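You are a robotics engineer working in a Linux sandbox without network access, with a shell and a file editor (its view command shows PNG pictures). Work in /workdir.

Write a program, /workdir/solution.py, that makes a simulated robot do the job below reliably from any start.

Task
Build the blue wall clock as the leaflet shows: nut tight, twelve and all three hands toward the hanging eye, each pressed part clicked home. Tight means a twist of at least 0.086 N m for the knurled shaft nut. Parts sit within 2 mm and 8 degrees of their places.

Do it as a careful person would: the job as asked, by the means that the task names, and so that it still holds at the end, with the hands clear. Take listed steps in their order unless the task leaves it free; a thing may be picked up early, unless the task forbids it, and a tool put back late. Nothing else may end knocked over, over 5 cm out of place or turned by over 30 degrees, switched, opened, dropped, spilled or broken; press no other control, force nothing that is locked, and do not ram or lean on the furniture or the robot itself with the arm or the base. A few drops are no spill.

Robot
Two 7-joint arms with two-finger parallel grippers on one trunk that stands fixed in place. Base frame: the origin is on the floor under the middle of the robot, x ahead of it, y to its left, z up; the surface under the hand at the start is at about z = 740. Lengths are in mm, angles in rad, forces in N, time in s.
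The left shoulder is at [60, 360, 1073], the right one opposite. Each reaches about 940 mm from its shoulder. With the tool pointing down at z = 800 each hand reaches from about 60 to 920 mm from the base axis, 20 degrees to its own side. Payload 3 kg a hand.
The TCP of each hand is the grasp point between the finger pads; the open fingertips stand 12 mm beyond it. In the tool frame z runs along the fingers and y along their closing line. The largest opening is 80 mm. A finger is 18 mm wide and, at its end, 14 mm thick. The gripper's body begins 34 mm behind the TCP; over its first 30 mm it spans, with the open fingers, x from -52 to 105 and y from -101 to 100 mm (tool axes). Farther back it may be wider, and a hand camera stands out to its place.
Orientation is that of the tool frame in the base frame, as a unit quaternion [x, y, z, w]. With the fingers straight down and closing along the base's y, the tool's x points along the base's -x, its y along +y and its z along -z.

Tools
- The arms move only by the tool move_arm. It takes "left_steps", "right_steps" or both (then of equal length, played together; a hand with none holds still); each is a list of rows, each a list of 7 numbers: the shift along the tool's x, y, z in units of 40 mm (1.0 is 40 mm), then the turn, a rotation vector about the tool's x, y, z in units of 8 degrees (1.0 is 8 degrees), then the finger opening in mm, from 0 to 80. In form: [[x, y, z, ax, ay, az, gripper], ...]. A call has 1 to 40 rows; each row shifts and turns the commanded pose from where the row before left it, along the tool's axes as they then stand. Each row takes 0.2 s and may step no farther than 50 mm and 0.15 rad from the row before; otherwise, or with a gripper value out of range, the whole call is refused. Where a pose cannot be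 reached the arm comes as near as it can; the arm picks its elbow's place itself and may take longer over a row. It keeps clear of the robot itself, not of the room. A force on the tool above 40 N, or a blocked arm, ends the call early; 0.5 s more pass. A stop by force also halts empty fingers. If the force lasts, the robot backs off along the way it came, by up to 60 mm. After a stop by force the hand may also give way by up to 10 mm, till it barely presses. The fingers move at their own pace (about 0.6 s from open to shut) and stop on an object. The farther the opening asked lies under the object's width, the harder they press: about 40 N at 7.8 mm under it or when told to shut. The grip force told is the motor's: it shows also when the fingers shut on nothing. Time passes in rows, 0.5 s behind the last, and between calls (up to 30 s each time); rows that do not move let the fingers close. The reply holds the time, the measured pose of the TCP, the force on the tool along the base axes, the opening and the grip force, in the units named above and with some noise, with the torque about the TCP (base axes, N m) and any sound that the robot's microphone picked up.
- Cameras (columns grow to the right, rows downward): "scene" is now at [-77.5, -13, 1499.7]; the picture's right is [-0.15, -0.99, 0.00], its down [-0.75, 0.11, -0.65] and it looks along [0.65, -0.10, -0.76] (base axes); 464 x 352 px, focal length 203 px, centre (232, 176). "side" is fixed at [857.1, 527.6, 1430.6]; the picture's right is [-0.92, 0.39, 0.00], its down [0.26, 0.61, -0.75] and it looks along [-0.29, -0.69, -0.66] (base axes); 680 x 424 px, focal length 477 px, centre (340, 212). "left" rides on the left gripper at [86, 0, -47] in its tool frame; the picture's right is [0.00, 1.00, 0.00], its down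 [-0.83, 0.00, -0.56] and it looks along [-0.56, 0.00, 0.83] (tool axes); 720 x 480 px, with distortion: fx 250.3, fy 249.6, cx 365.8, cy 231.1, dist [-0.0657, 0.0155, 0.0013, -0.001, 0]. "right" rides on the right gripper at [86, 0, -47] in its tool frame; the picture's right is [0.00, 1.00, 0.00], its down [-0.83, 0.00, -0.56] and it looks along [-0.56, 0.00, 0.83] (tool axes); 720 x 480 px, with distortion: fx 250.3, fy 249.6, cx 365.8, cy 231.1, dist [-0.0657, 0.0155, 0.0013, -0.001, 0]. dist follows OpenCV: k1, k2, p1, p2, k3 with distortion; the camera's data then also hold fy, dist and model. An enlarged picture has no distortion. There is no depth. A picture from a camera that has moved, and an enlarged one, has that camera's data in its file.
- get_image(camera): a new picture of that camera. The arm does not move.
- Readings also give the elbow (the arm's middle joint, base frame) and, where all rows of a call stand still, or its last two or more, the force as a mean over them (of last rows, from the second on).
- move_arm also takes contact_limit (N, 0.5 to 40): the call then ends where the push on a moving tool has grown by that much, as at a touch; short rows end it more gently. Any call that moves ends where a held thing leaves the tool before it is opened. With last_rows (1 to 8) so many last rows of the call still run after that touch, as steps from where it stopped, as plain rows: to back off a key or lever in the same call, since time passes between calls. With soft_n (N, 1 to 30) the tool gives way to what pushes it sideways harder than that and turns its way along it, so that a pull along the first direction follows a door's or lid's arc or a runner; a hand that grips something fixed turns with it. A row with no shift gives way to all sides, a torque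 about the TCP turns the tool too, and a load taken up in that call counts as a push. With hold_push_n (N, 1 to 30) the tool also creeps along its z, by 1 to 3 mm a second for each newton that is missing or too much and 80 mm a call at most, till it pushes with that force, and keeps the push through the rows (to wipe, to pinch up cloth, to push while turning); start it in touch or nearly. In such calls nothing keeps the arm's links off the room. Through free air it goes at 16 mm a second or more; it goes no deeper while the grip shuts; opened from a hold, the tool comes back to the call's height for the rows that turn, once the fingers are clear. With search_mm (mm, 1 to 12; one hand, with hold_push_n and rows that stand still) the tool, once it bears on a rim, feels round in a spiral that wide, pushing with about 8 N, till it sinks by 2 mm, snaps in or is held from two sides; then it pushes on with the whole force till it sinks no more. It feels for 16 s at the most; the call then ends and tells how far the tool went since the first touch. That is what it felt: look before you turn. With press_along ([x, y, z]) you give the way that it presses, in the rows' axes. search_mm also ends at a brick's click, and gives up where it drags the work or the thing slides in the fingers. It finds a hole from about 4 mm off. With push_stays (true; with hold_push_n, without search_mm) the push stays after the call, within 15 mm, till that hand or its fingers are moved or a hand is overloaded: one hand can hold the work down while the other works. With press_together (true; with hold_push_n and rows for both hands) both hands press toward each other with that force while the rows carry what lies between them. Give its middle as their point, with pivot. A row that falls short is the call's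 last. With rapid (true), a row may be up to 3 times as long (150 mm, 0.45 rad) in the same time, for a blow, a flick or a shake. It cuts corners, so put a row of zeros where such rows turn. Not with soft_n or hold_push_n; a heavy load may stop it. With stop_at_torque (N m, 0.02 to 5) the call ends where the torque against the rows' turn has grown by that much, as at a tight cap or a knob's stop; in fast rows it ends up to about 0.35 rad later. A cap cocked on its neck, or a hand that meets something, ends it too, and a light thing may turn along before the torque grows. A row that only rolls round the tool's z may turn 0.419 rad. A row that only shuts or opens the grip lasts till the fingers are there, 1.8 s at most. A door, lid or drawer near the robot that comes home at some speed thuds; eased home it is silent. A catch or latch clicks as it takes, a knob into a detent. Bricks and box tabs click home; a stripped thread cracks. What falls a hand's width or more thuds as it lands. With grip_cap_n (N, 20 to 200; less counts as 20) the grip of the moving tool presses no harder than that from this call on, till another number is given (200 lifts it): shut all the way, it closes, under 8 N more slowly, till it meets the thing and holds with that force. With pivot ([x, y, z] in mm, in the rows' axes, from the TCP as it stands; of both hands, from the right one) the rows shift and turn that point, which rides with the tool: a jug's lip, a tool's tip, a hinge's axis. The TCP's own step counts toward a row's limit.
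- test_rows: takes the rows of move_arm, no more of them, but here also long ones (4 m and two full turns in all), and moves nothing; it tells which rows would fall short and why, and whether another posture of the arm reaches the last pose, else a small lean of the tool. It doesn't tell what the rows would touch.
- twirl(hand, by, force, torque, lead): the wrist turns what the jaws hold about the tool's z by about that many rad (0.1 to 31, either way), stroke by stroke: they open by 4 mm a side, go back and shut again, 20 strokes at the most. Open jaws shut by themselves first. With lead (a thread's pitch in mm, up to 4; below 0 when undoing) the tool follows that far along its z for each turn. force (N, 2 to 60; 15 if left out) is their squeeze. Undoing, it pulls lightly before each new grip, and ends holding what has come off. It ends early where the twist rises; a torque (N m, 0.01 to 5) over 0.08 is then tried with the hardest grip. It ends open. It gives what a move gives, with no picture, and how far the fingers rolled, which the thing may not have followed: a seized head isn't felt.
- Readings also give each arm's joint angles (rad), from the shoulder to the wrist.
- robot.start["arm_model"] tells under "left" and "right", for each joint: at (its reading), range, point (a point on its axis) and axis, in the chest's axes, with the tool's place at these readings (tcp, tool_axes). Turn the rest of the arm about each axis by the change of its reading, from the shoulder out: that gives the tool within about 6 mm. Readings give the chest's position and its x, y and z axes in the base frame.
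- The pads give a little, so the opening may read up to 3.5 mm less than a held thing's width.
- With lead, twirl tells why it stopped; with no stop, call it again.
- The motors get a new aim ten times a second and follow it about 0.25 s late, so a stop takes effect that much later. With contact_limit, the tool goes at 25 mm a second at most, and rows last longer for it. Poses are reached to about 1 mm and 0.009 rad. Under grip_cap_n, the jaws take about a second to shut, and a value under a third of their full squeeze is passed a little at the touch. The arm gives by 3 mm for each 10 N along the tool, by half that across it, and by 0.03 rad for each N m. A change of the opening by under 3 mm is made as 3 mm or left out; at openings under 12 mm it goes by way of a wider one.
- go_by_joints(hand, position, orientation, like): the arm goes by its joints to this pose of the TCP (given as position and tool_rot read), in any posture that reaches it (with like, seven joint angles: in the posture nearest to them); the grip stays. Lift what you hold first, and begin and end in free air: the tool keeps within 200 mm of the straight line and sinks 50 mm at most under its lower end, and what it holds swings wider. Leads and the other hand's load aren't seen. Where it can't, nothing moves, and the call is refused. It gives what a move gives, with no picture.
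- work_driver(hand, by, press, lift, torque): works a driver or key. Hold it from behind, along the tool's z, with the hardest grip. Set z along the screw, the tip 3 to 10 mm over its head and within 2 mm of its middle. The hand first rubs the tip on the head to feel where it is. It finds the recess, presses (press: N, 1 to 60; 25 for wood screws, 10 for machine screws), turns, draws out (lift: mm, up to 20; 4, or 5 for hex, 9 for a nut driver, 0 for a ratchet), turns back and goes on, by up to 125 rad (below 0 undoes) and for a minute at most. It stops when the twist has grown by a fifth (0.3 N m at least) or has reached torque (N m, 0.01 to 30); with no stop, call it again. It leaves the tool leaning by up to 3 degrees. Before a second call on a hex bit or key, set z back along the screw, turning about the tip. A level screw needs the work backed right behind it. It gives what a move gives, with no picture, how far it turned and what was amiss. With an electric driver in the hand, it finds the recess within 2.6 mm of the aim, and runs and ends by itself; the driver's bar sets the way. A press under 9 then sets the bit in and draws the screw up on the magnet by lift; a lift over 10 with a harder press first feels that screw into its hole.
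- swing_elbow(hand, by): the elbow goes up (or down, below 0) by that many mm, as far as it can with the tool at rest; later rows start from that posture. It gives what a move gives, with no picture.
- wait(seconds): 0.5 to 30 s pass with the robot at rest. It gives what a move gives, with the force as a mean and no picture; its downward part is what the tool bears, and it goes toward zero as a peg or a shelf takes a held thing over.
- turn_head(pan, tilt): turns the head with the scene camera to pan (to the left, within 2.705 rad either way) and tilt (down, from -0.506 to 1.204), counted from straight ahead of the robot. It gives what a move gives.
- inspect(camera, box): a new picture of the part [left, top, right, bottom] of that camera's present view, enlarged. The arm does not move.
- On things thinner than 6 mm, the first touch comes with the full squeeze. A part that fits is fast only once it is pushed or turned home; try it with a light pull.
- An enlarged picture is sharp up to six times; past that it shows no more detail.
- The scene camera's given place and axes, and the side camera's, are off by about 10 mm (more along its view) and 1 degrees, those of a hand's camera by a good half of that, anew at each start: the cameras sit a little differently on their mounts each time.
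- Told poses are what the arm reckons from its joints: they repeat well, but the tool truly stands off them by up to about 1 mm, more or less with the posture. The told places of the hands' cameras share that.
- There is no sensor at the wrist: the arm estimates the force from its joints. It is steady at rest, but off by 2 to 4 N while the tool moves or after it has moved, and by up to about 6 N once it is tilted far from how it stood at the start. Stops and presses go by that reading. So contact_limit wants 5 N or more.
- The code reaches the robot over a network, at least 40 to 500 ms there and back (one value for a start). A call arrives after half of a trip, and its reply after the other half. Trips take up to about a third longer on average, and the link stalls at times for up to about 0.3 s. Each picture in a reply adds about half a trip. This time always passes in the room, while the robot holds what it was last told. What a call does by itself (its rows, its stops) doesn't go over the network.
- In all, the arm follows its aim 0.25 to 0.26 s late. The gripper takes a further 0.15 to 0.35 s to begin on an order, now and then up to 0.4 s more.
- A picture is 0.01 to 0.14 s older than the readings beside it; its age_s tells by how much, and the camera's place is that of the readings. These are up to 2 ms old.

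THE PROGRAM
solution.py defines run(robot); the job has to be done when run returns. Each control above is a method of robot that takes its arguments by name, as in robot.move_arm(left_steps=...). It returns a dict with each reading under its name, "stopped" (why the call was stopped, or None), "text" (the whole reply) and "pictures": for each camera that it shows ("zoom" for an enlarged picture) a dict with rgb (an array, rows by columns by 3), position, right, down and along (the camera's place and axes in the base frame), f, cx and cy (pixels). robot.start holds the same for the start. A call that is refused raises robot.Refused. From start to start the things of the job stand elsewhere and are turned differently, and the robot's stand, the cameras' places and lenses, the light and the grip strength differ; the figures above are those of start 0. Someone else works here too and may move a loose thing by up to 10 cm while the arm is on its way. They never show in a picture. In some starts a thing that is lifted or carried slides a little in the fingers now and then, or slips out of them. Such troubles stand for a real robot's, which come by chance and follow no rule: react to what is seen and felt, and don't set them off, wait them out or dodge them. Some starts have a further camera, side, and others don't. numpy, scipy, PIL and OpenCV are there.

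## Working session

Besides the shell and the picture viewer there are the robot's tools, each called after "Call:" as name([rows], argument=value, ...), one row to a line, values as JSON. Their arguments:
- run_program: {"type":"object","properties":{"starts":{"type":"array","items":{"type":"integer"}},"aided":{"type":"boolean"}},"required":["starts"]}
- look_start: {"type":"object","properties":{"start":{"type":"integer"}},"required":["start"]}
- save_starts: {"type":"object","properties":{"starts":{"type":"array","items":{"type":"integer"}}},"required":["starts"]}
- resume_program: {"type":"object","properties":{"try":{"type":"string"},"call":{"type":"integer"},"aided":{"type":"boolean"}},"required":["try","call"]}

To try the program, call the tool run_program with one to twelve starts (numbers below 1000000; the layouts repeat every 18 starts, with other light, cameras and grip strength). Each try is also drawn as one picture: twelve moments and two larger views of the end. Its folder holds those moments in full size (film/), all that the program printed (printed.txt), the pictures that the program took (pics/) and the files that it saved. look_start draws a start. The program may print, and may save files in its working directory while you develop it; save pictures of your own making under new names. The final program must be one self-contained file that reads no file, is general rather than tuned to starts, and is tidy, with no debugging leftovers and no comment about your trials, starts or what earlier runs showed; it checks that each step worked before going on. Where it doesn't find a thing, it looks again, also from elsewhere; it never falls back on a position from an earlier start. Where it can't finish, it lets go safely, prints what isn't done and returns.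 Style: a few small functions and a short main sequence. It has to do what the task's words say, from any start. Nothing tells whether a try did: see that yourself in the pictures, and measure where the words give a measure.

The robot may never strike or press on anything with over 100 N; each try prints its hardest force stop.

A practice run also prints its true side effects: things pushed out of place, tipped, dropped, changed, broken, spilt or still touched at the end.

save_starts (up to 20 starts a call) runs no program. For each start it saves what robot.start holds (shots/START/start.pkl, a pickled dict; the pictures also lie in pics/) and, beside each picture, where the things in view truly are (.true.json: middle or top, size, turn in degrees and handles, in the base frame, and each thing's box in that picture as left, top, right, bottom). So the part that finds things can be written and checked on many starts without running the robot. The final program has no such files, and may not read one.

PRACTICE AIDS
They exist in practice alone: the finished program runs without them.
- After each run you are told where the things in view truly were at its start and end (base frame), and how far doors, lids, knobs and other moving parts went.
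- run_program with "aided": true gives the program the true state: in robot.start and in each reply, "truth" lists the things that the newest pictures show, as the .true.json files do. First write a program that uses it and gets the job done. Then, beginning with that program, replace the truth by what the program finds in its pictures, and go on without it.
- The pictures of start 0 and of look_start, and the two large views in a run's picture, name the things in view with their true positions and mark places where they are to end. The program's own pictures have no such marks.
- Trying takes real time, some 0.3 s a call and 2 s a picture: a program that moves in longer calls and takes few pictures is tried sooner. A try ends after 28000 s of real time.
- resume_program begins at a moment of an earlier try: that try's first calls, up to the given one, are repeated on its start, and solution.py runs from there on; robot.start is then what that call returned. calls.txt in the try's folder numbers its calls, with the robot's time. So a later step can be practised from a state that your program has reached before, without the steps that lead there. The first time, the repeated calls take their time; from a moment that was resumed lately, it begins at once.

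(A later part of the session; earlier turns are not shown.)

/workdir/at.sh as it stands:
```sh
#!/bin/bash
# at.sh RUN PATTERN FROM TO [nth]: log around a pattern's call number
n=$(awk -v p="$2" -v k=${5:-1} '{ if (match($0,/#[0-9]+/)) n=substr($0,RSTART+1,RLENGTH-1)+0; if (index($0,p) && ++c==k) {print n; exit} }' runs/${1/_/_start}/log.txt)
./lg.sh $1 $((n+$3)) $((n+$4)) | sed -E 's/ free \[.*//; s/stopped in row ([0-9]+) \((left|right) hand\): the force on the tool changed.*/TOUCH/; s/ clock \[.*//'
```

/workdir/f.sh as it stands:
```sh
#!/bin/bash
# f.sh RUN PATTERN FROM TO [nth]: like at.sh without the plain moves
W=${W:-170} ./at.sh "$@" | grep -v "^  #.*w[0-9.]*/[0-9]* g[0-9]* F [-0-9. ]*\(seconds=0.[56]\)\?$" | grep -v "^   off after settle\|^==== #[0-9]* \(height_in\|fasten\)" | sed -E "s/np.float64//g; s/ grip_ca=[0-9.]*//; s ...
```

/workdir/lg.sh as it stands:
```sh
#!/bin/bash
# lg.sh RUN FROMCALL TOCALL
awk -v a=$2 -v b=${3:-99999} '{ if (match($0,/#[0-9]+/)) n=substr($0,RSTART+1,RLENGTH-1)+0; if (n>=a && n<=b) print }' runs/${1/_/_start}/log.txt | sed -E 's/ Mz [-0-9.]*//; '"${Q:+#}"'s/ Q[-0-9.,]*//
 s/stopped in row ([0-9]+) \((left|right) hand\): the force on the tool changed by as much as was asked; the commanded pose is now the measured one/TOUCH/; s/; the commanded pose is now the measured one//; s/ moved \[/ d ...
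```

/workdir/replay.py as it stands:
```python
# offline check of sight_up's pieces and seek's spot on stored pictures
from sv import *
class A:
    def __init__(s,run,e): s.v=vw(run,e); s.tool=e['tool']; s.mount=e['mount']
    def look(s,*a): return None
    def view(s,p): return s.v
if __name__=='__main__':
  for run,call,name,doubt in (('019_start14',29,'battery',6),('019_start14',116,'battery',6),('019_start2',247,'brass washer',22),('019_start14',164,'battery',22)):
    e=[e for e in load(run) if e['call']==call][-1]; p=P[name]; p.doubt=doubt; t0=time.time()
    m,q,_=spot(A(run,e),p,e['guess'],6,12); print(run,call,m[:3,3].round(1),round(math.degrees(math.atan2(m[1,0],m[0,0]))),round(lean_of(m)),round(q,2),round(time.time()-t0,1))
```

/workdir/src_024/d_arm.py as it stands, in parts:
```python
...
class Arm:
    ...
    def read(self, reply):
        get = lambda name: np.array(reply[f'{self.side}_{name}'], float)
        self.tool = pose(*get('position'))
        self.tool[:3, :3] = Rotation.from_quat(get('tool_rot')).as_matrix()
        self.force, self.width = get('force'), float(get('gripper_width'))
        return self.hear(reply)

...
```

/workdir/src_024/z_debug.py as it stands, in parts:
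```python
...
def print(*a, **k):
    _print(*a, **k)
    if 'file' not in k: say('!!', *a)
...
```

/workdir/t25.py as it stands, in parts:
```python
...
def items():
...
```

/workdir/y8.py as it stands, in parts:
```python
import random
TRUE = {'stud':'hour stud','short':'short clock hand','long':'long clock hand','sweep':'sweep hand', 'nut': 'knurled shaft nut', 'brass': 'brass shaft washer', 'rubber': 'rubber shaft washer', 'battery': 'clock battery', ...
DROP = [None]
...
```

View /tmp/a.png

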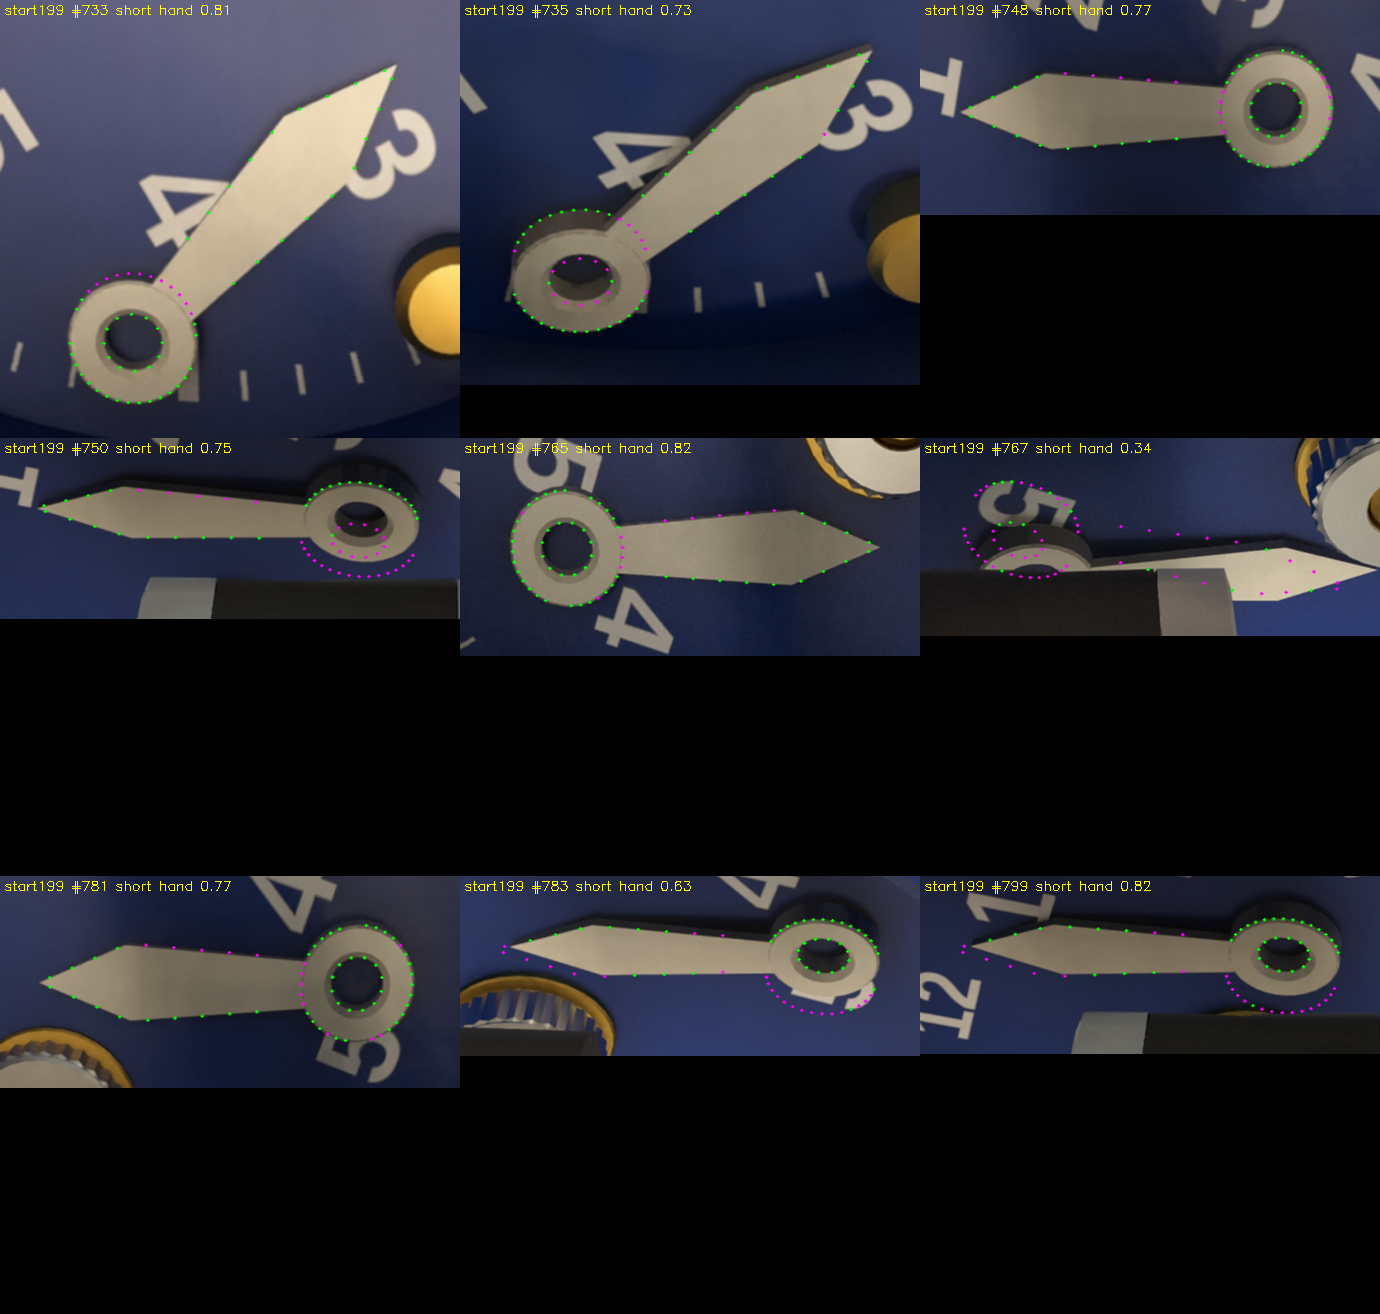

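```bash
cd /workdir && ./f.sh 024_204 "INJECT" 0 90 2 | grep -v "^likely\|see_clock\|   truth\|seek sweep.*q0.[0-4]" | cut -c1-150 | head -48; cat t38.py sv.py
```

```text
==== #646 insert sweep hand
INJECT drop at row 9 of 11
!! sweep hand: injected
==== #647 recover sweep hand
see#653 height_in_seat sweep hand [729.42 88.23 785.81 | -70.5] q0.12 d[-1.02 0.25 0.52 | 4.2]
see#656 height_in_seat sweep hand [730.19 88.36 787.7 | -72.0] q0.08 d[-0.76 1.27 2.42 | 2.7]
   check z inf
!! sweep hand: it is not seen in its seat
==== #656 recover sweep hand
see#683 sight_up sweep hand [722.47 75.2 760.81 | -115.9 -14.1 9.3] q0.48 d[1.36 -2.16 7.13 | -1.7 -14.6 -11.3]
see#685 sight_up sweep hand [723.37 71.65 770.86 | -114.7 -2.0 -2.9] q0.63 d[5.17 3.79 8.56 | -0.8 12.2 -12.1]
==== #685 draw_out sweep hand
  #687 l [719.8 74.1 793.2 | -30.0] w0.0/0 g32 F -0.6 0.2 1.0 contact=6 | TOUCH
   tips after lower [10.29 -12.53 -2.88 | 44.7]
  #688 l [682.5 95.6 778.3 | -30.1] w0.0/0 g32 F 0.7 -0.2 3.4 hold_pu=5
see#699 seek sweep hand [723.06 74.13 767.83 | -75.6 -1.5 -6.3] q0.9 d[-0.55 -3.34 7.83 | -5.6 -1.5 -6.3]
see#701 sight_up sweep hand [725.15 72.55 764.54 | -71.8 -12.8 12.0] q0.89 d[1.96 1.99 -3.14 | 2.6 -11.7 18.6]
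see#703 sight_up sweep hand [720.97 73.01 771.5 | -71.8 -0.7 -0.6] q0.82 d[-0.15 -2.24 7.81 | -2.6 11.8 -12.9]
==== #703 draw_out sweep hand
  #705 l [723.1 77.3 796.3 | -59.9] w0.0/0 g32 F -1.6 0.9 1.1 contact=6 | TOUCH
   tips after lower [8.05 -8.53 0.22 | 14.8]
  #706 l [700.8 114.6 783.5 | -59.9] w0.0/0 g31 F -1.3 0.7 1.0 hold_pu=5
see#711 seek sweep hand [735.68 70.9 745.22 | -71.8 -19.7 6.1] q0.83 d[3.66 7.62 -14.78 | -1.8 -19.7 6.1]
see#713 sight_up sweep hand [724.74 75.95 740.88 | -73.9 -0.1 13.9] q0.42 d[-9.19 -8.9 -0.37 | -4.4 19.2 6.7]
see#715 sight_up sweep hand [725.08 74.26 772.26 | -70.7 0.9 -0.2] q0.8 d[3.01 -6.03 28.45 | -1.1 20.6 -6.3]
see#717 sight_up sweep hand [724.65 75.47 772.0 | -71.0 0.1 -2.5] q0.61 d[1.28 -0.0 0.28 | 0.3 -0.8 2.3]
==== #717 grab sweep hand
see#719 sight_up sweep hand [724.66 73.4 770.96 | -72.0 -0.8 -3.7] q0.91 d[0.09 -0.65 -1.03 | -0.1]
see#721 sight_up sweep hand [725.27 73.41 770.74 | -72.0 -0.8 -3.7] q0.92 d[-0.18 0.59 0.19 | -0.0]
  #724 l [725.4 73.3 794.4 | 18.0 3.6 -0.9] w24.1/24 g0 F -2.8 0.6 0.6 contact=8 | TOUCH
   tips after lower [12.73 -8.07 -1.65 | 92.8 3.6 -0.9]
!! sweep hand: the fingers do not get down beside it
==== #724 recover sweep hand
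from replay import *
def go(run,call,doubt,within,turn):
    e=[e for e in load(run) if e['call']==call][-1]; p=P[e['name']]; p.doubt=doubt; t0=time.time()
    m,q,_=spot(A(run,e),p,e['guess'],within,turn); r=Rotation.from_matrix(m[:3,:3]).as_euler('ZYX',degrees=True)
    print(run,call,p.name,m[:3,3].round(1),r.round(),'q%.2f (was %.2f)'%(q,e['agree']),'%.1fs'%(time.time()-t0),flush=True)
if __name__=='__main__':
    for r,c in (('022_start4',75),('022_start8',75),('023_start7',78),('023_start8',75)): go(r,c,0,14,12)
    for r,c in (('023_start7',956),('023_start8',1269),('023_start8',1284)): go(r,c,0,8,5)
    for c in (721,746,760): go('023_start3',c,22,6,12)
    for c in (748,755,764): go('023_start5',c,22,14,12)
    for d in sorted(glob.glob('runs/02[23]_start*')):
        run=d.split('/')[1]
        for kind,w,t in (('seek',14,12),('sight_up',8,5)):
            es=[e for e in load(run) if e['name']=='bezel' and e['kind']==kind and e['agree']>.55]
            if es: print('  old yaw %.0f'%yaw_of(es[0]['m']),end=' '); go(run,es[0]['call'],0,w,t)
from mock2 import *
import collections
P={p.name:p for p in kit()}
def load(run): return pickle.load(open(f'/workdir/runs/{run}/seen.pkl','rb'))
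_F={}
def vw(run,e):
    d=f'/workdir/runs/{run}'
    if run not in _F: _F[run]=[(f,json.load(open(f[:-3]+'json'))) for f in sorted(glob.glob(d+'/pics/*zoom.png'),key=lambda f:int(f.split('/')[-1].split('_')[0]))]
    calls=[int(l.split()[0]) for l in open(d+'/calls.txt') if 'inspect' in l]; k=len(_F[run])-len(calls)+calls.index(e['call'])
    f=min((abs(i-k),f) for i,(f,j) in enumerate(_F[run]) if abs(j['f']-e['f'])+abs(j['cx']-e['cx'])+abs(j['cy']-e['cy'])<.2)[1]
    rgb=np.array(Image.open(f).convert('RGB'))
    return View(dict(rgb=rgb,f=e['f'],cx=e['cx'],cy=e['cy']),e['tool'],e['mount'],e['opening'])
def err(T,e,m=None):
    m=e['m'] if m is None else m; p=P[e['name']]; t=min(true_poses(T,p),key=lambda t:norm((t-m)[:2,3]))
    return norm((t-m)[:2,3]), abs(wrap(math.degrees(math.atan2(m[1,0],m[0,0]))-yaw_of(t),p.period or 1e-3))
if __name__=='__main__':
    R=collections.defaultdict(lambda:([],[]))
    for d in sorted(glob.glob(f'runs/{sys.argv[1]}_start*')):
        run=d.split('/')[1]; s=int(run.split('start')[1]); T=things(s%18)
        for e in load(run):
            if e['kind']=='seek':
                dd,a=err(T,e); R[e['name'].split()[0]][int(dd>8 or a>8)].append(f"{s}#{e['call']}:{e['agree']:.2f}({dd:.0f},{a:.0f})")
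    for n,(g,b) in R.items(): print(n,'GOOD',*g); print('     BAD',*b)
```

```bash
cd /workdir && for s in 212 213 211; do echo "== $s"; grep "^!!\|TRIAL\|draw_out\|   truth " runs/024_start$s/log.txt | sed -E "s/np.float64//g; s/ clock \[/ [/; s/'hour stud', //g; s/\.0([,\)\]])/\1/g; s/, \('(long|sweep)[^)]*\)//g" | cut -c1-130 | awk '{k=$0; if (k!=p) print; p=k}' | head -34; done; Q=1 W=230 ./at.sh 024_212 "did not get through" -6 0 1 | grep -v "^likely\|truth"; Q=1 W=230 ./at.sh 024_213 "did not get through" -5 0 1| grep -v "^likely\|truth"; Q=1 W=230 ./at.sh 024_215 "did not get through" -5 0 1| grep -v "^likely\|truth"
```

```text
== 212
TRIAL battery 0.94
!! battery: injected
   truth [('clock battery', [693.0, 143.0, 760.0], -80.0, 21)]
TRIAL rubber washer 0.99
!! rubber washer: injected
   truth [('rubber shaft washer', [712.0, 147.0, 771.0], -101.0, 35), ('brass shaft washer', [545.0, 322.0, 760.0], -83.0, 0)]
TRIAL dial 0.52
!! dial: injected
   truth [('blue dial pan', [755.0, 269.0, 761.0], -80.0, 12), ('dial rest', [719.0, 362.0, 746.0], -82.0, 0)]
TRIAL brass washer 0.99
!! brass washer: injected
   truth [('rubber shaft washer', [712.0, 148.0, 763.0], -99.0, 0), ('brass shaft washer', [711.0, 148.0, 770.0], -103.0, 27)]
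TRIAL nut 0.56
!! nut: injected
   truth [('knurled shaft nut', [653.0, 193.0, 749.0], -135.0, 90)]
!! nut: the fingers did not close on it
==== #306 draw_out nut [711.15 147.32 740.04 | -77.8 -0.0 0.0]
!! nut: the right arm did not get through
==== #321 draw_out nut [711.15 147.32 740.04 | -77.8 -0.0 0.0]
!! nut: the left arm did not get through
   truth [('knurled shaft nut', [653.0, 193.0, 749.0], -135.0, 90), ('knurled pillar nut', [685.0, -473.0, 827.0], -90.0, 0)]
!! nut: the fingers did not close on it
==== #352 draw_out nut [713.24 146.72 740.50 | -78.0 -0.0 0.0]
!! nut: the right arm did not get through
==== #368 draw_out nut [713.24 146.72 740.50 | -78.0 -0.0 0.0]
!! nut: the left arm did not get through
   truth [('knurled shaft nut', [653.0, 193.0, 749.0], -135.0, 90), ('knurled pillar nut', [685.0, -473.0, 827.0], -90.0, 0)]
!! nut: it is not seen in its seat
==== #392 draw_out nut [714.57 146.38 740.06 | -78.1 -0.0 0.0]
!! nut: the left arm did not get through
==== #405 draw_out nut [714.57 146.38 740.06 | -78.1 -0.0 0.0]
!! nut: the left arm did not get through
   truth [('knurled shaft nut', [653.0, 193.0, 749.0], -135.0, 90), ('knurled pillar nut', [685.0, -473.0, 827.0], -90.0, 0)]
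!! nut: it is not seen in its seat
== 213
TRIAL battery 0.59
!! battery: injected
   truth [('clock battery', [575.0, 78.0, 747.0], -46.0, 105)]
!! dial: it has left the fingers
   truth [('blue dial pan', [620.0, 189.0, 760.0], -91.0, 0), ('dial rest', [605.0, 178.0, 746.0], -84.0, 0)]
!! stud at 12: it has not clicked
   truth [([469.0, -115.0, 761.0], -82.0, 0), ([426.0, -121.0, 761.0], -82.0, 0), ([476.0, -158.0, 761.0], -82.0, 0), ([681.0, -50
TRIAL short hand 0.47
!! short hand: injected
==== #658 draw_out short hand [630.78 -51.52 740.94 | -87.3 -0.0 0.0]
==== #672 draw_out short hand [630.78 -51.52 740.94 | -87.3 -0.0 0.0]
!! short hand: the left arm did not get through
==== #712 draw_out short hand [630.78 -51.52 740.94 | -87.3 -0.0 0.0]
!! short hand: the right arm did not get through
==== #763 draw_out short hand [630.78 -51.52 740.94 | -87.3 -0.0 0.0]
!! short hand: the right arm did not get through
==== #781 draw_out short hand [630.78 -51.52 740.94 | -87.3 -0.0 0.0]
!! short hand: the left arm did not get through
==== #810 draw_out short hand [630.78 -51.52 740.94 | -87.3 -0.0 0.0]
!! short hand: the left arm did not get through
==== #830 draw_out short hand [630.78 -51.52 740.94 | -87.3 -0.0 0.0]
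!! short hand: the left arm did not get through
==== #853 draw_out short hand [630.78 -51.52 740.94 | -87.3 -0.0 0.0]
!! short hand: the right arm did not get through
==== #880 draw_out short hand [630.78 -51.52 740.94 | -87.3 -0.0 0.0]
!! short hand: the left arm did not get through
==== #907 draw_out short hand [630.78 -51.52 740.94 | -87.3 -0.0 0.0]
!! short hand: the right arm did not get through
==== #934 draw_out short hand [630.78 -51.52 740.94 | -87.3 -0.0 0.0]
!! short hand: the left arm did not get through
!! GAVE UP short hand the short hand is not fast in its place
TRIAL sweep hand 0.62
!! sweep hand: injected
   truth [('short clock hand', [573.0, -93.0, 745.0], 121.0, 90)]
== 211
TRIAL movement 0.75
!! movement: injected
   truth [('quartz clock movement', [740.0, 117.0, 765.0], -98.0, 0)]
TRIAL battery 0.39
!! battery: injected
   truth [('clock battery', [672.0, 325.0, 747.0], -123.0, 149)]
TRIAL brass washer 0.99
!! brass washer: injected
   truth [('rubber shaft washer', [738.0, 126.0, 763.0], -116.0, 0), ('brass shaft washer', [737.0, 127.0, 766.0], -103.0, 0)]
TRIAL stud at 12 0.5
!! stud at 12: injected
==== #441 draw_out stud at 12 [742.01 124.67 740.65 | -97.8 -0.0 0.0]
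==== #453 draw_out stud at 12 [742.01 124.67 740.65 | -97.8 -0.0 0.0]
   truth [([713.0, 101.0, 771.0], -35.0, 90), ([553.0, 54.0, 761.0], -102.0, 0), ([587.0, 1.0, 761.0], -102.0, 0), ([544.0, 11.0, 
!! stud at 12: the fingers did not close on it
   truth [([428.0, 520.0, 1100.0], 78.0, 8), ([553.0, 54.0, 761.0], -102.0, 0), ([587.0, 1.0, 761.0], -102.0, 0), ([544.0, 11.0, 7
!! stud at 12: the fingers did not close on it
   truth [([711.0, 97.0, 771.0], -50.0, 0), ([553.0, 54.0, 761.0], -102.0, 0), ([587.0, 1.0, 761.0], -102.0, 0), ([544.0, 11.0, 76
!! stud at 12: it is not where it was
   truth [([711.0, 97.0, 771.0], -50.0, 0), ([553.0, 54.0, 761.0], -102.0, 0), ([587.0, 1.0, 761.0], -102.0, 0), ([544.0, 11.0, 76
!! stud at 12: it has not clicked
   truth [([796.0, 122.0, 767.0], 93.0, 0), ([553.0, 54.0, 761.0], -102.0, 0), ([587.0, 1.0, 761.0], -102.0, 0), ([544.0, 11.0, 76
TRIAL stud at 3 0.75
!! stud at 3: injected
   truth [([796.0, 122.0, 767.0], 93.0, 0), ([553.0, 54.0, 761.0], -102.0, 0), ([734.0, 72.0, 772.0], 160.0, 90), ([544.0, 11.0, 7
!! stud at 3: it is not seen in its seat
==== #643 draw_out stud at 3 [745.64 122.28 741.77 | -90.8 -0.0 0.0]
   truth [([798.0, 125.0, 767.0], 94.0, 0), ([553.0, 54.0, 761.0], -102.0, 0), ([736.0, 74.0, 772.0], 160.0, 90), ([544.0, 11.0, 7
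!! stud at 3: it is not where it was
   truth [([757.0, 115.0, 767.0], 94.0, 0), ([553.0, 54.0, 761.0], -102.0, 0), ([696.0, 65.0, 772.0], 160.0, 90), ([544.0, 11.0, 7
TRIAL bezel 0.87
!! bezel: injected
!! GAVE UP bezel the bezel is not to be seen
!! The clock is built.
see#304 seek nut [880.71 253.65 737.0 | -0.0 -36.8 0.5] q0.25 d[19.25 11.72 -23.0 | -0.0 -36.8 0.5]
see#305 seek nut [461.79 157.08 785.52 | -1.6 13.5 -11.5] q0.33 d[14.33 5.14 25.52 | -1.6 13.5 -11.5]
see#306 seek nut [908.51 -15.37 736.72 | 0.1 42.8 1.5] q0.94 d[21.55 -6.81 -23.28 | 0.1 42.8 1.5]
==== #306 draw_out nut
  #307 l [420.9 520.4 1079.8 | 0.0] w12.5/12 g0 F 0.2 0.4 0.4 Q-0.2,-0.5,-0.2,2.5,-0.1,1.1,-0.3
  #308 r [807.7 -55.8 836.8 | 30.1] w0.0/0 g31 F -0.1 -0.3 -0.5 Q0.4,1.4,-0.0,0.5,0.0,1.3,-0.1  | right hand out of reach, approached as far as the arm can: row 17 (row 17: the arm is stretched; short by 24.0 mm and 0.0 rad)
  #309 r [806.5 -56.5 920.1 | 30.1] w0.0/0 g31 F 0.8 1.0 -1.7 Q0.4,1.2,-0.0,0.5,0.0,1.4,-0.1
  #310 r [420.0 -520.6 1080.5 | 0.1] w0.0/0 g31 F 0.5 0.7 -0.4 Q0.2,-0.6,-0.5,2.5,-0.3,1.1,-0.2 hand=right positio=[420.0, -520.0, 1080.0] orienta=[0, 1, 0, 0] like=[0.391, 0.054, 0.084, 2.232, -0.007, 0.859, 0.478]
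!! nut: the right arm did not get through
==== #310 recover nut
see#671 seek short hand [486.63 -264.96 759.35 | 47.6 -80.4 53.5] q0.39 d[0.97 -1.53 -0.65 | -52.4 -80.4 53.5]
see#672 seek short hand [858.8 21.58 769.72 | -142.1 -75.5 61.4] q0.74 d[-6.18 -8.92 9.72 | -72.1 -75.5 61.4]
==== #672 draw_out short hand
  #673 r [419.9 -520.5 1079.4 | 0.0] w0.0/0 g27 F 0.8 -0.9 1.2 Q-0.1,-0.5,-0.3,2.5,-0.2,1.1,-0.3
  #674 l [803.1 44.1 833.7 | -29.9] w0.0/0 g25 F -0.4 -0.1 0.9 Q0.4,1.4,0.1,0.5,-0.1,1.3,-0.1  | left hand out of reach, approached as far as the arm can: row 17 (row 17: the arm is stretched; short by 21.0 mm and 0.0 rad)
  #675 l [802.6 45.3 920.3 | -29.9] w0.0/0 g26 F 0.6 1.1 0.9 Q0.4,1.2,0.1,0.5,-0.1,1.4,-0.1
  #676 l [419.7 519.7 1079.3 | -0.0] w0.0/0 g25 F 1.5 1.0 1.1 Q-0.4,-0.5,-0.0,2.5,-0.0,1.1,-0.4 hand=left positio=[420.0, 520.0, 1080.0] orienta=[0, 1, 0, 0] like=[0.208, 0.347, 0.115, 1.808, -0.047, 0.988, 0.342]
!! short hand: the left arm did not get through
==== #676 recover short hand
  #771 r [603.3 -21.0 1010.6 | -0.1 14.8 0.1] w0.0/0 g35 F -3.3 -1.3 0.1 Q2.7,-1.2,-1.6,1.5,-1.0,1.7,1.1
see#773 seek short hand [665.61 16.5 741.09 | -45.8 -7.1 0.8] q0.95 d[4.04 5.92 -18.91 | 4.2 -7.1 0.8]
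  #774 r [707.3 -15.0 848.9 | -43.0] w0.0/0 g35 F -0.5 0.6 -1.1 Q2.9,-1.6,-1.6,1.3,-1.6,1.6,1.8  | right hand out of reach, approached as far as the arm can: row 7 (row 7: joint 1 at its end (1 is at the shoulder); short by 11.0 m
  #775 r [707.5 -16.2 908.9 | -42.9] w0.0/0 g35 F -0.5 -1.3 -1.1 Q2.9,-1.5,-1.6,1.3,-1.4,1.6,1.8  | right hand out of reach, approached as far as the arm can: row 3 (row 3: joint 1 at its end (1 is at the shoulder); short by 10.0 
  #776 r [420.1 -520.4 1079.1 | 0.1] w0.0/0 g34 F -0.9 -0.2 1.0 Q0.2,-0.6,-0.6,2.5,-0.3,1.1,-0.2 hand=right positio=[420.0, -520.0, 1080.0] orienta=[0, 1, 0, 0] like=[0.527, -0.061, 0.089, 2.22, 0.007, 0.983, 0.611]
!! short hand: the right arm did not get through
==== #776 recover short hand
```

```bash
cd /workdir && python3 - <<'E'
import glob,re
for f in sorted(glob.glob('runs/02[0-4]_start*/log.txt')):
    L=open(f).read().split('\n')
    for i,l in enumerate(L):
        if l.startswith('!!') and 'left the fingers' in l:
            j=max(k for k in range(i) if 'grabbed' in L[k])
            ms=[(k,re.match(r'  #(\d+) t([\d.]+) (\w) \[([^|]*)\|.*? (w[\d.]+)/',L[k])) for k in range(j-1,i)]
            ms=[(k,m) for k,m in ms if m]
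            t0=float(ms[0][1][2])
            nxt=[x for x in L[i:i+40] if x.startswith('   truth')]
            print(f.split('/')[1],l[3:].split(':')[0],' '.join('%.1f@(%s)%s'%(float(m[2])-t0,','.join(str(round(float(v))) for v in m[4].split()),m[5]) for k,m in ms[:7]), '|', re.sub(r".*\| ",'',L[ms[-1][0]])[:60] if '|' in L[ms[-1][0]][60:] else '')
E
grep -h "not where it was" runs/02[0-4]_start*/log.txt | sort | uniq -c | sort -rn | head -20
```

```text
020_start113 battery 0.0@(590,529,756)w13.0 1.4@(590,529,765)w13.0 3.3@(618,425,806)w0.0 | stopped in row 8 (left hand): the held thing left the tool; 
020_start113 long hand 0.0@(501,-142,772)w9.0 1.4@(501,-142,782)w9.0 3.4@(644,46,807)w0.0 | stopped in row 8 (left hand): the held thing left the tool; 
020_start114 dial 0.0@(721,284,776)w1.1 2.2@(720,284,785)w1.1 4.1@(747,196,840)w0.0 | stopped in row 5 (left hand): the held thing left the tool; 
020_start121 stud at 9 0.0@(590,0,773)w9.6 2.1@(590,0,782)w9.6 3.9@(660,74,806)w0.0 | stopped in row 6 (left hand): the held thing left the tool; 
020_start123 long hand 0.0@(447,-272,773)w9.0 1.3@(446,-272,774)w0.0 | stopped in row 2 (right hand): the force on the tool passed 
020_start123 long hand 0.0@(446,-271,773)w9.0 1.2@(446,-271,774)w0.0 | stopped in row 2 (right hand): the force on the tool passed 
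020_start125 battery 0.0@(463,392,759)w12.7 1.3@(464,392,767)w12.7 7.1@(620,220,807)w0.0 | stopped in row 26 (left hand): the held thing left the tool;
022_start3 battery 0.0@(306,295,758)w12.7 1.3@(306,295,766)w12.7 2.5@(342,254,807)w0.0 | stopped in row 4 (right hand): the held thing left the tool;
023_start3 UPSET FAILED it has left the fingers 0.0@(380,-300,772)w9.1 1.3@(380,-300,781)w9.1 4.0@(419,-199,903)w0.0 | stopped in row 12 (right hand): the held thing left the tool
023_start7 stud at 12 0.0@(627,46,780)w9.9 1.4@(628,46,789)w9.9 4.3@(430,170,920)w9.9 7.3@(431,-1,922)w9.9 11.2@(428,-171,919)w13.9 13.4@(421,-32,952)w13.9 14.9@(424,-25,946)w13.9 | stopped in row 2 (left hand): the held thing left the tool; 
023_start8 stud at 6 0.0@(411,212,755)w9.6 1.7@(411,212,764)w9.6 6.6@(429,169,920)w9.6 10.0@(431,0,920)w9.6 13.3@(430,-170,919)w14.1 16.1@(430,-10,963)w14.1 17.1@(431,-9,954)w14.1 | stopped in row 26 (left hand): the held thing left the tool;
023_start8 bezel 0.0@(664,-80,755)w7.4 1.8@(664,-80,765)w7.4 4.4@(696,102,886)w7.4 6.8@(634,157,838)w0.0 | stopped in row 5 (left hand): the held thing left the tool; 
023_start9 rubber washer 0.0@(634,97,753)w17.1 1.6@(634,97,762)w17.1 3.3@(692,28,806)w17.1 4.9@(693,28,797)w17.1 8.7@(693,28,775)w20.6 | 
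024_start203 brass washer 0.0@(552,289,767)w19.0 1.7@(551,288,776)w19.0 4.1@(712,133,807)w19.0 5.5@(712,133,792)w19.0 7.9@(712,133,781)w19.0 16.5@(711,129,778)w7.6 | stopped in row 5 (left hand): the held thing left the tool; 
024_start203 brass washer 0.0@(676,134,778)w18.6 1.4@(676,134,784)w8.0 | stopped in row 3 (left hand): the held thing left the tool; 
024_start210 movement 0.0@(407,58,771)w6.8 1.4@(407,58,780)w6.8 3.0@(550,88,825)w0.0 | stopped in row 6 (left hand): the held thing left the tool; 
024_start213 dial 0.0@(630,236,776)w1.3 1.3@(631,236,785)w1.3 2.5@(640,183,841)w0.0 | stopped in row 4 (left hand): the held thing left the tool; 
024_start215 dial 0.0@(685,256,774)w1.1 1.8@(684,256,783)w1.1 3.6@(731,175,840)w0.0 | stopped in row 5 (left hand): the held thing left the tool; 
     12 !! stud at 9: it is not where it was
      9 pinch trouble it is not where it was
      8 !! stud at 12: it is not where it was
      6 !! sweep hand: it is not where it was
      4 !! long hand: it is not where it was
      3 !! trouble it is not where it was
      2 !! sweep hand: the clock is not where it was
      1 !! stud at 9: the clock is not where it was
      1 !! stud at 6: the clock is not where it was
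      1 !! stud at 3: it is not where it was
      1 !! short hand: the clock is not where it was
      1 !! short hand: it is not where it was
      1 !! movement: it is not where it was
      1 !! brass washer: it is not where it was
```

```bash
cd /workdir && W=210 ./at.sh 024_203 "build_in brass" 0 24 1 | grep -v "^likely" | cut -c1-330; grep -h "search_" runs/024_start203/log.txt | sed -n 1,6p | cut -c150-480
```

```text
see#215 height_in_seat dial [710.83 133.36 766.47 | -87.4] q0.96 d[0.02 -0.1 -1.08 | -0.0]
   check z 0.17
   sounds dial []
==== #215 build_in brass washer
  #216 l [754.0 124.3 879.5 | -12.3] w6.5/7 g0 F -1.0 -2.3 0.3
see#217 see_clock dial [711.44 133.03 765.98 | -87.3] q1.0 d[0.37 0.49 -0.32 | 0.0]
==== #217 grab brass washer
  #218 l [608.5 273.5 821.4 | -15.2] w29.4/30 g0 F 0.7 -1.6 0.2
see#219 sight_up brass washer [551.33 288.1 759.2 | -15.0] q0.88 d[0.1 -0.19 0.62 | -0.0]
  #220 l [551.0 287.4 790.8 | -15.1] w29.4/30 g0 F 0.8 -1.4 1.0
see#221 sight_up brass washer [551.85 288.15 759.47 | -15.0] q1.0 d[0.49 0.19 0.27 | 0.0]
  #222 l [550.8 288.4 779.9 | -14.9] w29.4/30 g0 F -1.0 0.0 0.4
  #223 l [551.6 288.5 767.3 | -14.9] w29.4/30 g0 F 1.8 -1.2 2.6 contact=8
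  #224 l [551.6 288.6 767.4 | -14.9] w19.0/0 g20 F 1.6 -1.0 2.6 grip_ca=20
  #225 l [551.6 288.6 767.4 | -14.9] w19.0/0 g20 F 1.6 -1.0 2.6
   grabbed [551.27 288.24 760.05 | -15.0] cost 55 left
hand#226 brass washer [-0.18 -0.03 -7.4 | -0.1 0.5 -0.2] q0.92 was [-0.22 -0.46 -7.34 | -0.1]
  #227 l [551.4 288.5 776.3 | -14.9] w19.0/0 g19 F 0.6 -0.6 1.5
==== #227 insert brass washer
  #228 l [711.6 133.3 806.8 | -12.4] w19.0/0 g19 F 0.5 -1.0 0.6
see#229 see_clock dial [711.02 133.17 766.39 | -87.4] q0.92 d[-0.15 -0.41 0.4 | -0.0]
hand#230 brass washer [-0.14 0.0 -7.43 | -0.1 0.6 -0.2] q0.97 was [-0.18 -0.03 -7.4 | -0.1 0.5 -0.2]
  #231 l [712.0 132.9 792.3 | -11.9] w19.0/0 g19 F 0.2 -2.7 0.1
   off after settle [0.19 0.51 18.59 | 75.3 0.7 -0.4]
  #232 l [711.8 133.1 780.8 | -11.9] w19.0/0 g19 F -1.8 -0.6 1.1 contact=6 | TOUCH
   off after lower [-0.02 0.32 7.09 | 75.3 0.7 -0.4]
  #233 l [710.7 128.8 778.2 | -12.0] w7.6/0 g12 F -0.1 -0.5 2.3 hold_pu=8 search_=3 | the left tool went since the first touch: [-1.1, -4.3, -0.3] | stopped in row 5 (left hand): the held thing left the tool
!! brass washer: it has left the fingers
==== #233 recover brass washer
  #234 l [710.7 128.8 778.2 | -12.0] w7.0/0 g18 F 0.8 -1.4 1.2 seconds=0.6
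  #235 l [710.7 128.8 778.2 | -12.0] w7.0/0 g18 F 0.8 -1.7 1.1
  #236 l [710.7 128.7 778.2 | -12.0] w13.1/13 g0 F 0.5 -1.9 1.1
  #237 l [711.4 128.4 812.6 | -12.0] w13.1/13 g0 F -1.5 -1.9 0.6
  #238 l [662.6 145.3 1010.3 | 0.1 15.1 -0.1] w13.1/13 g0 F 1.8 -0.9 0.6
 tool went since the first touch: [0.4, -3.3, -1.1]
eft tool went since the first touch: [-4.9, -0.5, -4.0]
ft tool went since the first touch: [-1.1, -4.3, -0.3] | stopped in row 5 (left hand): the held thing left the tool; the commanded pose is now the measured one
```

```bash
cd /workdir && cat > st1.py <<'E'
import glob,re,collections,sys
R=collections.defaultdict(list)
for f in sorted(glob.glob(sys.argv[1]+'/log.txt')):
    L=open(f).read().split('\n'); run=f.split('/')[1].replace('_start','_')
    for i,l in enumerate(L):
        m=re.match(r'==== #(\d+) insert (.*) clock',l)
        if not m: continue
        j=next((k for k in range(i+1,len(L)) if L[k].startswith('====')),len(L))
        blk=L[i:j]; t='\n'.join(blk)
        if 'INJECT' in t: continue
        low=re.search(r'off after lower \[(\S+) (\S+) (\S+)',t); st=re.search(r'off after stay \[(\S+) (\S+) (\S+)',t); went=re.search(r'first touch: (\[.*?\])',t)
        err=re.search(r'!! .*?: (.*)',t)
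        chk=next((x for x in L[j:j+14] if 'check z' in x),'')
        R[m[2].split()[0]].append((run,m[1],low and tuple(map(float,low.groups())),st and tuple(map(float,st.groups())),went and went[1],err and err[1],chk.strip()))
for n,v in R.items():
    s=[x for x in v if x[4] or x[3]]
    print('==',n,len(v),'searched',len(s),'errors',sum(bool(x[5]) for x in v))
    if n in sys.argv[2:]:
        for x in v:
            if x in s or x[5]: print('  ',*x)
E
python3 st1.py 'runs/02[2-4]_start*' brass rubber nut dial movement battery | cut -c1-170
```

```text
== movement 34 searched 7 errors 1
   022_9 133 (0.6, 0.36, 4.79) (-1.08, 4.16, 1.99) [4.2, 2.3, -2.6] None check z 1.55
   023_3 92 (0.24, 0.36, 4.83) (2.39, 2.73, 1.54) [1.8, -2.2, -0.3] None check z 1.73
   023_9 134 (0.45, 0.07, 5.2) (-1.49, 4.04, 1.1) [3.7, 2.2, -3.1] None check z 1.75
   024_199 81 (0.32, 0.14, 6.22) (0.02, -2.54, 1.23) [-2.4, -0.1, -4.8] None check z 1.36
   024_203 88 (-0.36, -0.49, 5.1) (3.1, 0.61, 0.29) [0.4, -3.3, -1.1] None check z 2.04
   024_210 86 None None None it has left the fingers 
   024_212 80 (0.08, 0.28, 5.84) (-1.89, -0.2, 0.95) [-0.7, 1.9, -4.9] None check z 1.73
   024_213 95 (0.02, -0.17, 4.48) (3.51, 1.71, 1.98) [0.4, -3.1, 0.1] None check z 1.56
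== battery 34 searched 0 errors 2
   022_3 136 None None None it has left the fingers 
   022_7 133 None None None the left arm did not get through 
== rubber 30 searched 6 errors 1
   022_126 168 (0.16, 0.37, 9.41) (2.42, -3.47, 6.01) [-4.5, -1.2, -3.2] None check z 0.68
   022_127 168 (-0.14, 0.37, 9.82) (0.37, 4.05, 5.02) [3.7, 0.1, 0.0] None check z 0.38
   023_154 187 (0.16, -0.35, 10.73) (-3.11, 0.59, 5.83) [0.2, 3.2, 0.0] None check z 0.64
   023_9 236 None None None it has left the fingers check z 0.83
   024_203 175 (0.2, -0.28, 10.63) (0.73, -4.76, 6.53) [-4.9, -0.5, -4.0] None check z 1.00
   024_211 193 (-0.36, 0.31, 9.51) (-8.91, 1.43, 6.01) [2.5, 8.4, 0.0] None check z 1.27
   024_214 161 (0.22, -0.34, 10.12) (3.44, 0.54, 5.92) [-1.1, 3.5, -3.9] None check z 0.35
== dial 39 searched 8 errors 7
   022_139 189 (0.31, 0.54, 5.46) (0.59, -2.78, -2.23) [-2.4, 0.1, -2.1] None check z -0.20
   023_6 204 (-0.49, -0.27, 5.56) (2.72, -0.08, 5.25) [1.0, -3.1, -0.4] it did not go in 
   023_6 218 (-0.01, -0.15, 4.65) (-0.46, 1.78, 4.62) [1.9, 1.2, 0.1] it did not go in 
   023_6 245 (-0.15, -0.08, 7.36) (-0.41, 4.25, -1.01) [3.5, 0.9, -0.4] None check z -0.02
   023_8 193 (-0.14, 0.4, 8.02) (-1.61, -2.89, 7.25) [2.9, 0.7, -0.7] it did not go in 
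   023_8 205 (0.39, -0.01, 7.41) (1.25, -0.34, 6.72) [-0.6, 2.1, -0.4] it did not go in 
   023_8 217 (-0.23, 0.66, 6.78) (-1.3, 2.45, 6.65) [-0.2, -2.7, -0.3] it did not go in 
   024_198 205 (-0.24, 0.42, 7.0) (-2.62, 3.44, -1.03) [3.5, 1.7, -0.2] None check z -0.09
   024_213 222 None None None it has left the fingers 
   024_215 213 None None None it has left the fingers 
== brass 28 searched 10 errors 1
   022_141 217 (-0.28, 0.18, 6.28) (-2.5, -0.66, 3.78) [-1.1, 2.3, 0.0] None check z -1.60
   022_7 227 (-0.58, -0.08, 6.15) (-1.59, -2.93, 4.55) [-2.7, 2.0, 0.1] None check z -1.86
   023_155 220 (0.43, 0.12, 7.6) (0.36, -2.86, 5.0) [-3.0, -0.3, -2.2] None check z -1.87
   023_159 220 (0.14, 0.04, 5.94) (-1.32, -0.86, 4.24) [-1.4, 1.7, 0.0] None check z -1.30
   023_3 226 (-0.12, 0.86, 6.0) (-4.2, -5.9, 3.4) [-6.7, 4.0, -2.6] None check z -1.51
   023_6 271 (-0.43, 0.1, 6.61) (-3.46, -2.63, 4.61) [-3.8, 1.9, -2.1] None check z -1.97
   023_7 222 (-0.15, 0.11, 6.31) (-4.32, -0.78, 4.51) [0.3, 4.2, -1.4] None check z 0.34
   023_9 281 (-0.25, 0.29, 6.76) (-0.94, -1.52, 4.36) [-2.0, 0.5, -0.7] None check z inf
   024_203 227 (-0.02, 0.32, 7.09) None [-1.1, -4.3, -0.3] it has left the fingers 
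   024_210 230 (0.2, -0.12, 6.36) (-4.95, 0.53, 3.96) [-0.5, 5.4, 0.0] None check z -2.32
== nut 28 searched 1 errors 0
   023_4 244 (0.26, -0.32, 9.45) (0.07, -1.39, 5.85) [-1.3, 0.0, -3.8] None check z 5.39
== stud 103 searched 13 errors 1
== short 22 searched 21 errors 1
== long 23 searched 23 errors 0
== sweep 27 searched 25 errors 2
== bezel 22 searched 2 errors 1
```

```bash
cd /workdir && for s in 211 213; do ./f.sh 024_$s "TRIAL bezel" 5 45 1 | grep "INJECT\|likely\|seek\|^!!\|  #.*w1[0-9]" | cut -c1-150 | head -14; done; ./f.sh 024_212 "TRIAL nut" 5 40 1 | grep "likely\|seek\|^!!\|sight_up" | cut -c1-150 | head -14; grep -n "bezel" runs/024_start211/*.txt runs/024_start213/*.txt | grep -v log.txt | head
```

```text
INJECT drop at row 10 of 12
!! bezel: injected
likely#973 bezel r130 []
likely#974 bezel r330 []
likely#976 bezel r130 []
likely#977 bezel r330 []
likely#979 bezel r130 []
likely#980 bezel r330 []
likely#982 bezel r130 []
likely#983 bezel r330 []
likely#985 bezel r130 []
likely#986 bezel r330 []
!! GAVE UP bezel the bezel is not to be seen
!! The clock is built.
  #1027 r [722.8 -344.5 756.5 | 84.5] w19.5/20 g0 F 0.3 -2.9 2.1 contact=8
INJECT drop at row 9 of 12
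!! bezel: injected
likely#1038 bezel r130 []
likely#1039 bezel r330 []
likely#1041 bezel r130 [(0.15, 596, 37)]
see#1042 seek bezel [602.82 29.95 777.48 | -7.6 23.3 15.9] q0.14 d[5.92 -7.58 17.48 | -7.6 23.3 15.9]
likely#1043 bezel r330 []
likely#1045 bezel r130 []
likely#1046 bezel r330 []
likely#1048 bezel r130 []
likely#1049 bezel r330 []
likely#1051 bezel r130 []
likely#1052 bezel r330 []
see#268 sight_up nut [550.32 267.58 760.25 | -15.0] q1.0 d[-0.59 0.08 -0.38 | -0.0]
!! nut: injected
!! nut: the fingers did not close on it
likely#297 nut r130 [(0.3, 653, 186), (0.23, 721, 104), (0.19, 754, 156), (0.16, 702, 189), (0.15, 668, 140), (0.14, 698, 106)]
see#298 seek nut [651.57 194.51 738.32 | 6.5 25.3 27.7] q0.56 d[-2.38 8.07 -21.68 | 6.5 25.3 27.7]
see#299 seek nut [734.98 96.63 739.28 | -8.7 -29.6 24.2] q0.47 d[13.02 -7.81 -20.72 | -8.7 -29.6 24.2]
see#300 seek nut [745.74 158.13 785.37 | -0.0 17.9 -0.4] q0.47 d[-9.22 1.7 25.37 | -0.0 17.9 -0.4]
see#301 seek nut [707.71 194.6 748.87 | 5.3 -23.2 -29.5] q0.5 d[4.75 5.17 -11.13 | 5.3 -23.2 -29.5]
likely#302 nut r330 [(0.61, 862, 90), (0.6, 861, 241), (0.56, 447, 151), (0.55, 1039, -131), (0.52, 511, -65), (0.5, 447, 25)]
runs/024_start211/printed.txt:12:bezel: injected
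runs/024_start211/printed.txt:13:GAVE UP bezel the bezel is not to be seen
runs/024_start213/printed.txt:17:bezel: injected
runs/024_start213/printed.txt:18:GAVE UP bezel the bezel is not to be seen
```

```bash
cd /workdir && python3 sh.py 470 3 024_211r:973,976,985 024_213r:1038,1041,1051 024_212r:297 024_212:298 024_213r:660 2>&1 | tail -1; grep -n "likely#6[5-7]" runs/024_start213/log.txt | cut -c1-100 | head -5
```

```text
IndexError: list index out of range
62:likely#66 stud at 9 r130 [(0.78, 470, -115), (0.74, 476, -158), (0.3, 427, -5), (0.18, 432, -163)
814:likely#653 short hand r130 [(0.15, 348, -198), (0.14, 562, -74)]
827:likely#665 short hand r130 [(0.19, 653, -17), (0.18, 665, -30), (0.18, 633, -11), (0.17, 610, -2
832:likely#670 short hand r330 [(0.64, 447, -272), (0.5, 485, -266), (0.47, 869, 18), (0.43, 893, -1
```

```bash
cd /workdir && python3 sh.py 470 3 024_211r:973,976,985 024_213r:1038,1041,1051 024_212r:297 024_212:298 024_213r:653 2>&1 | tail -1
```

```text
(no output)
```

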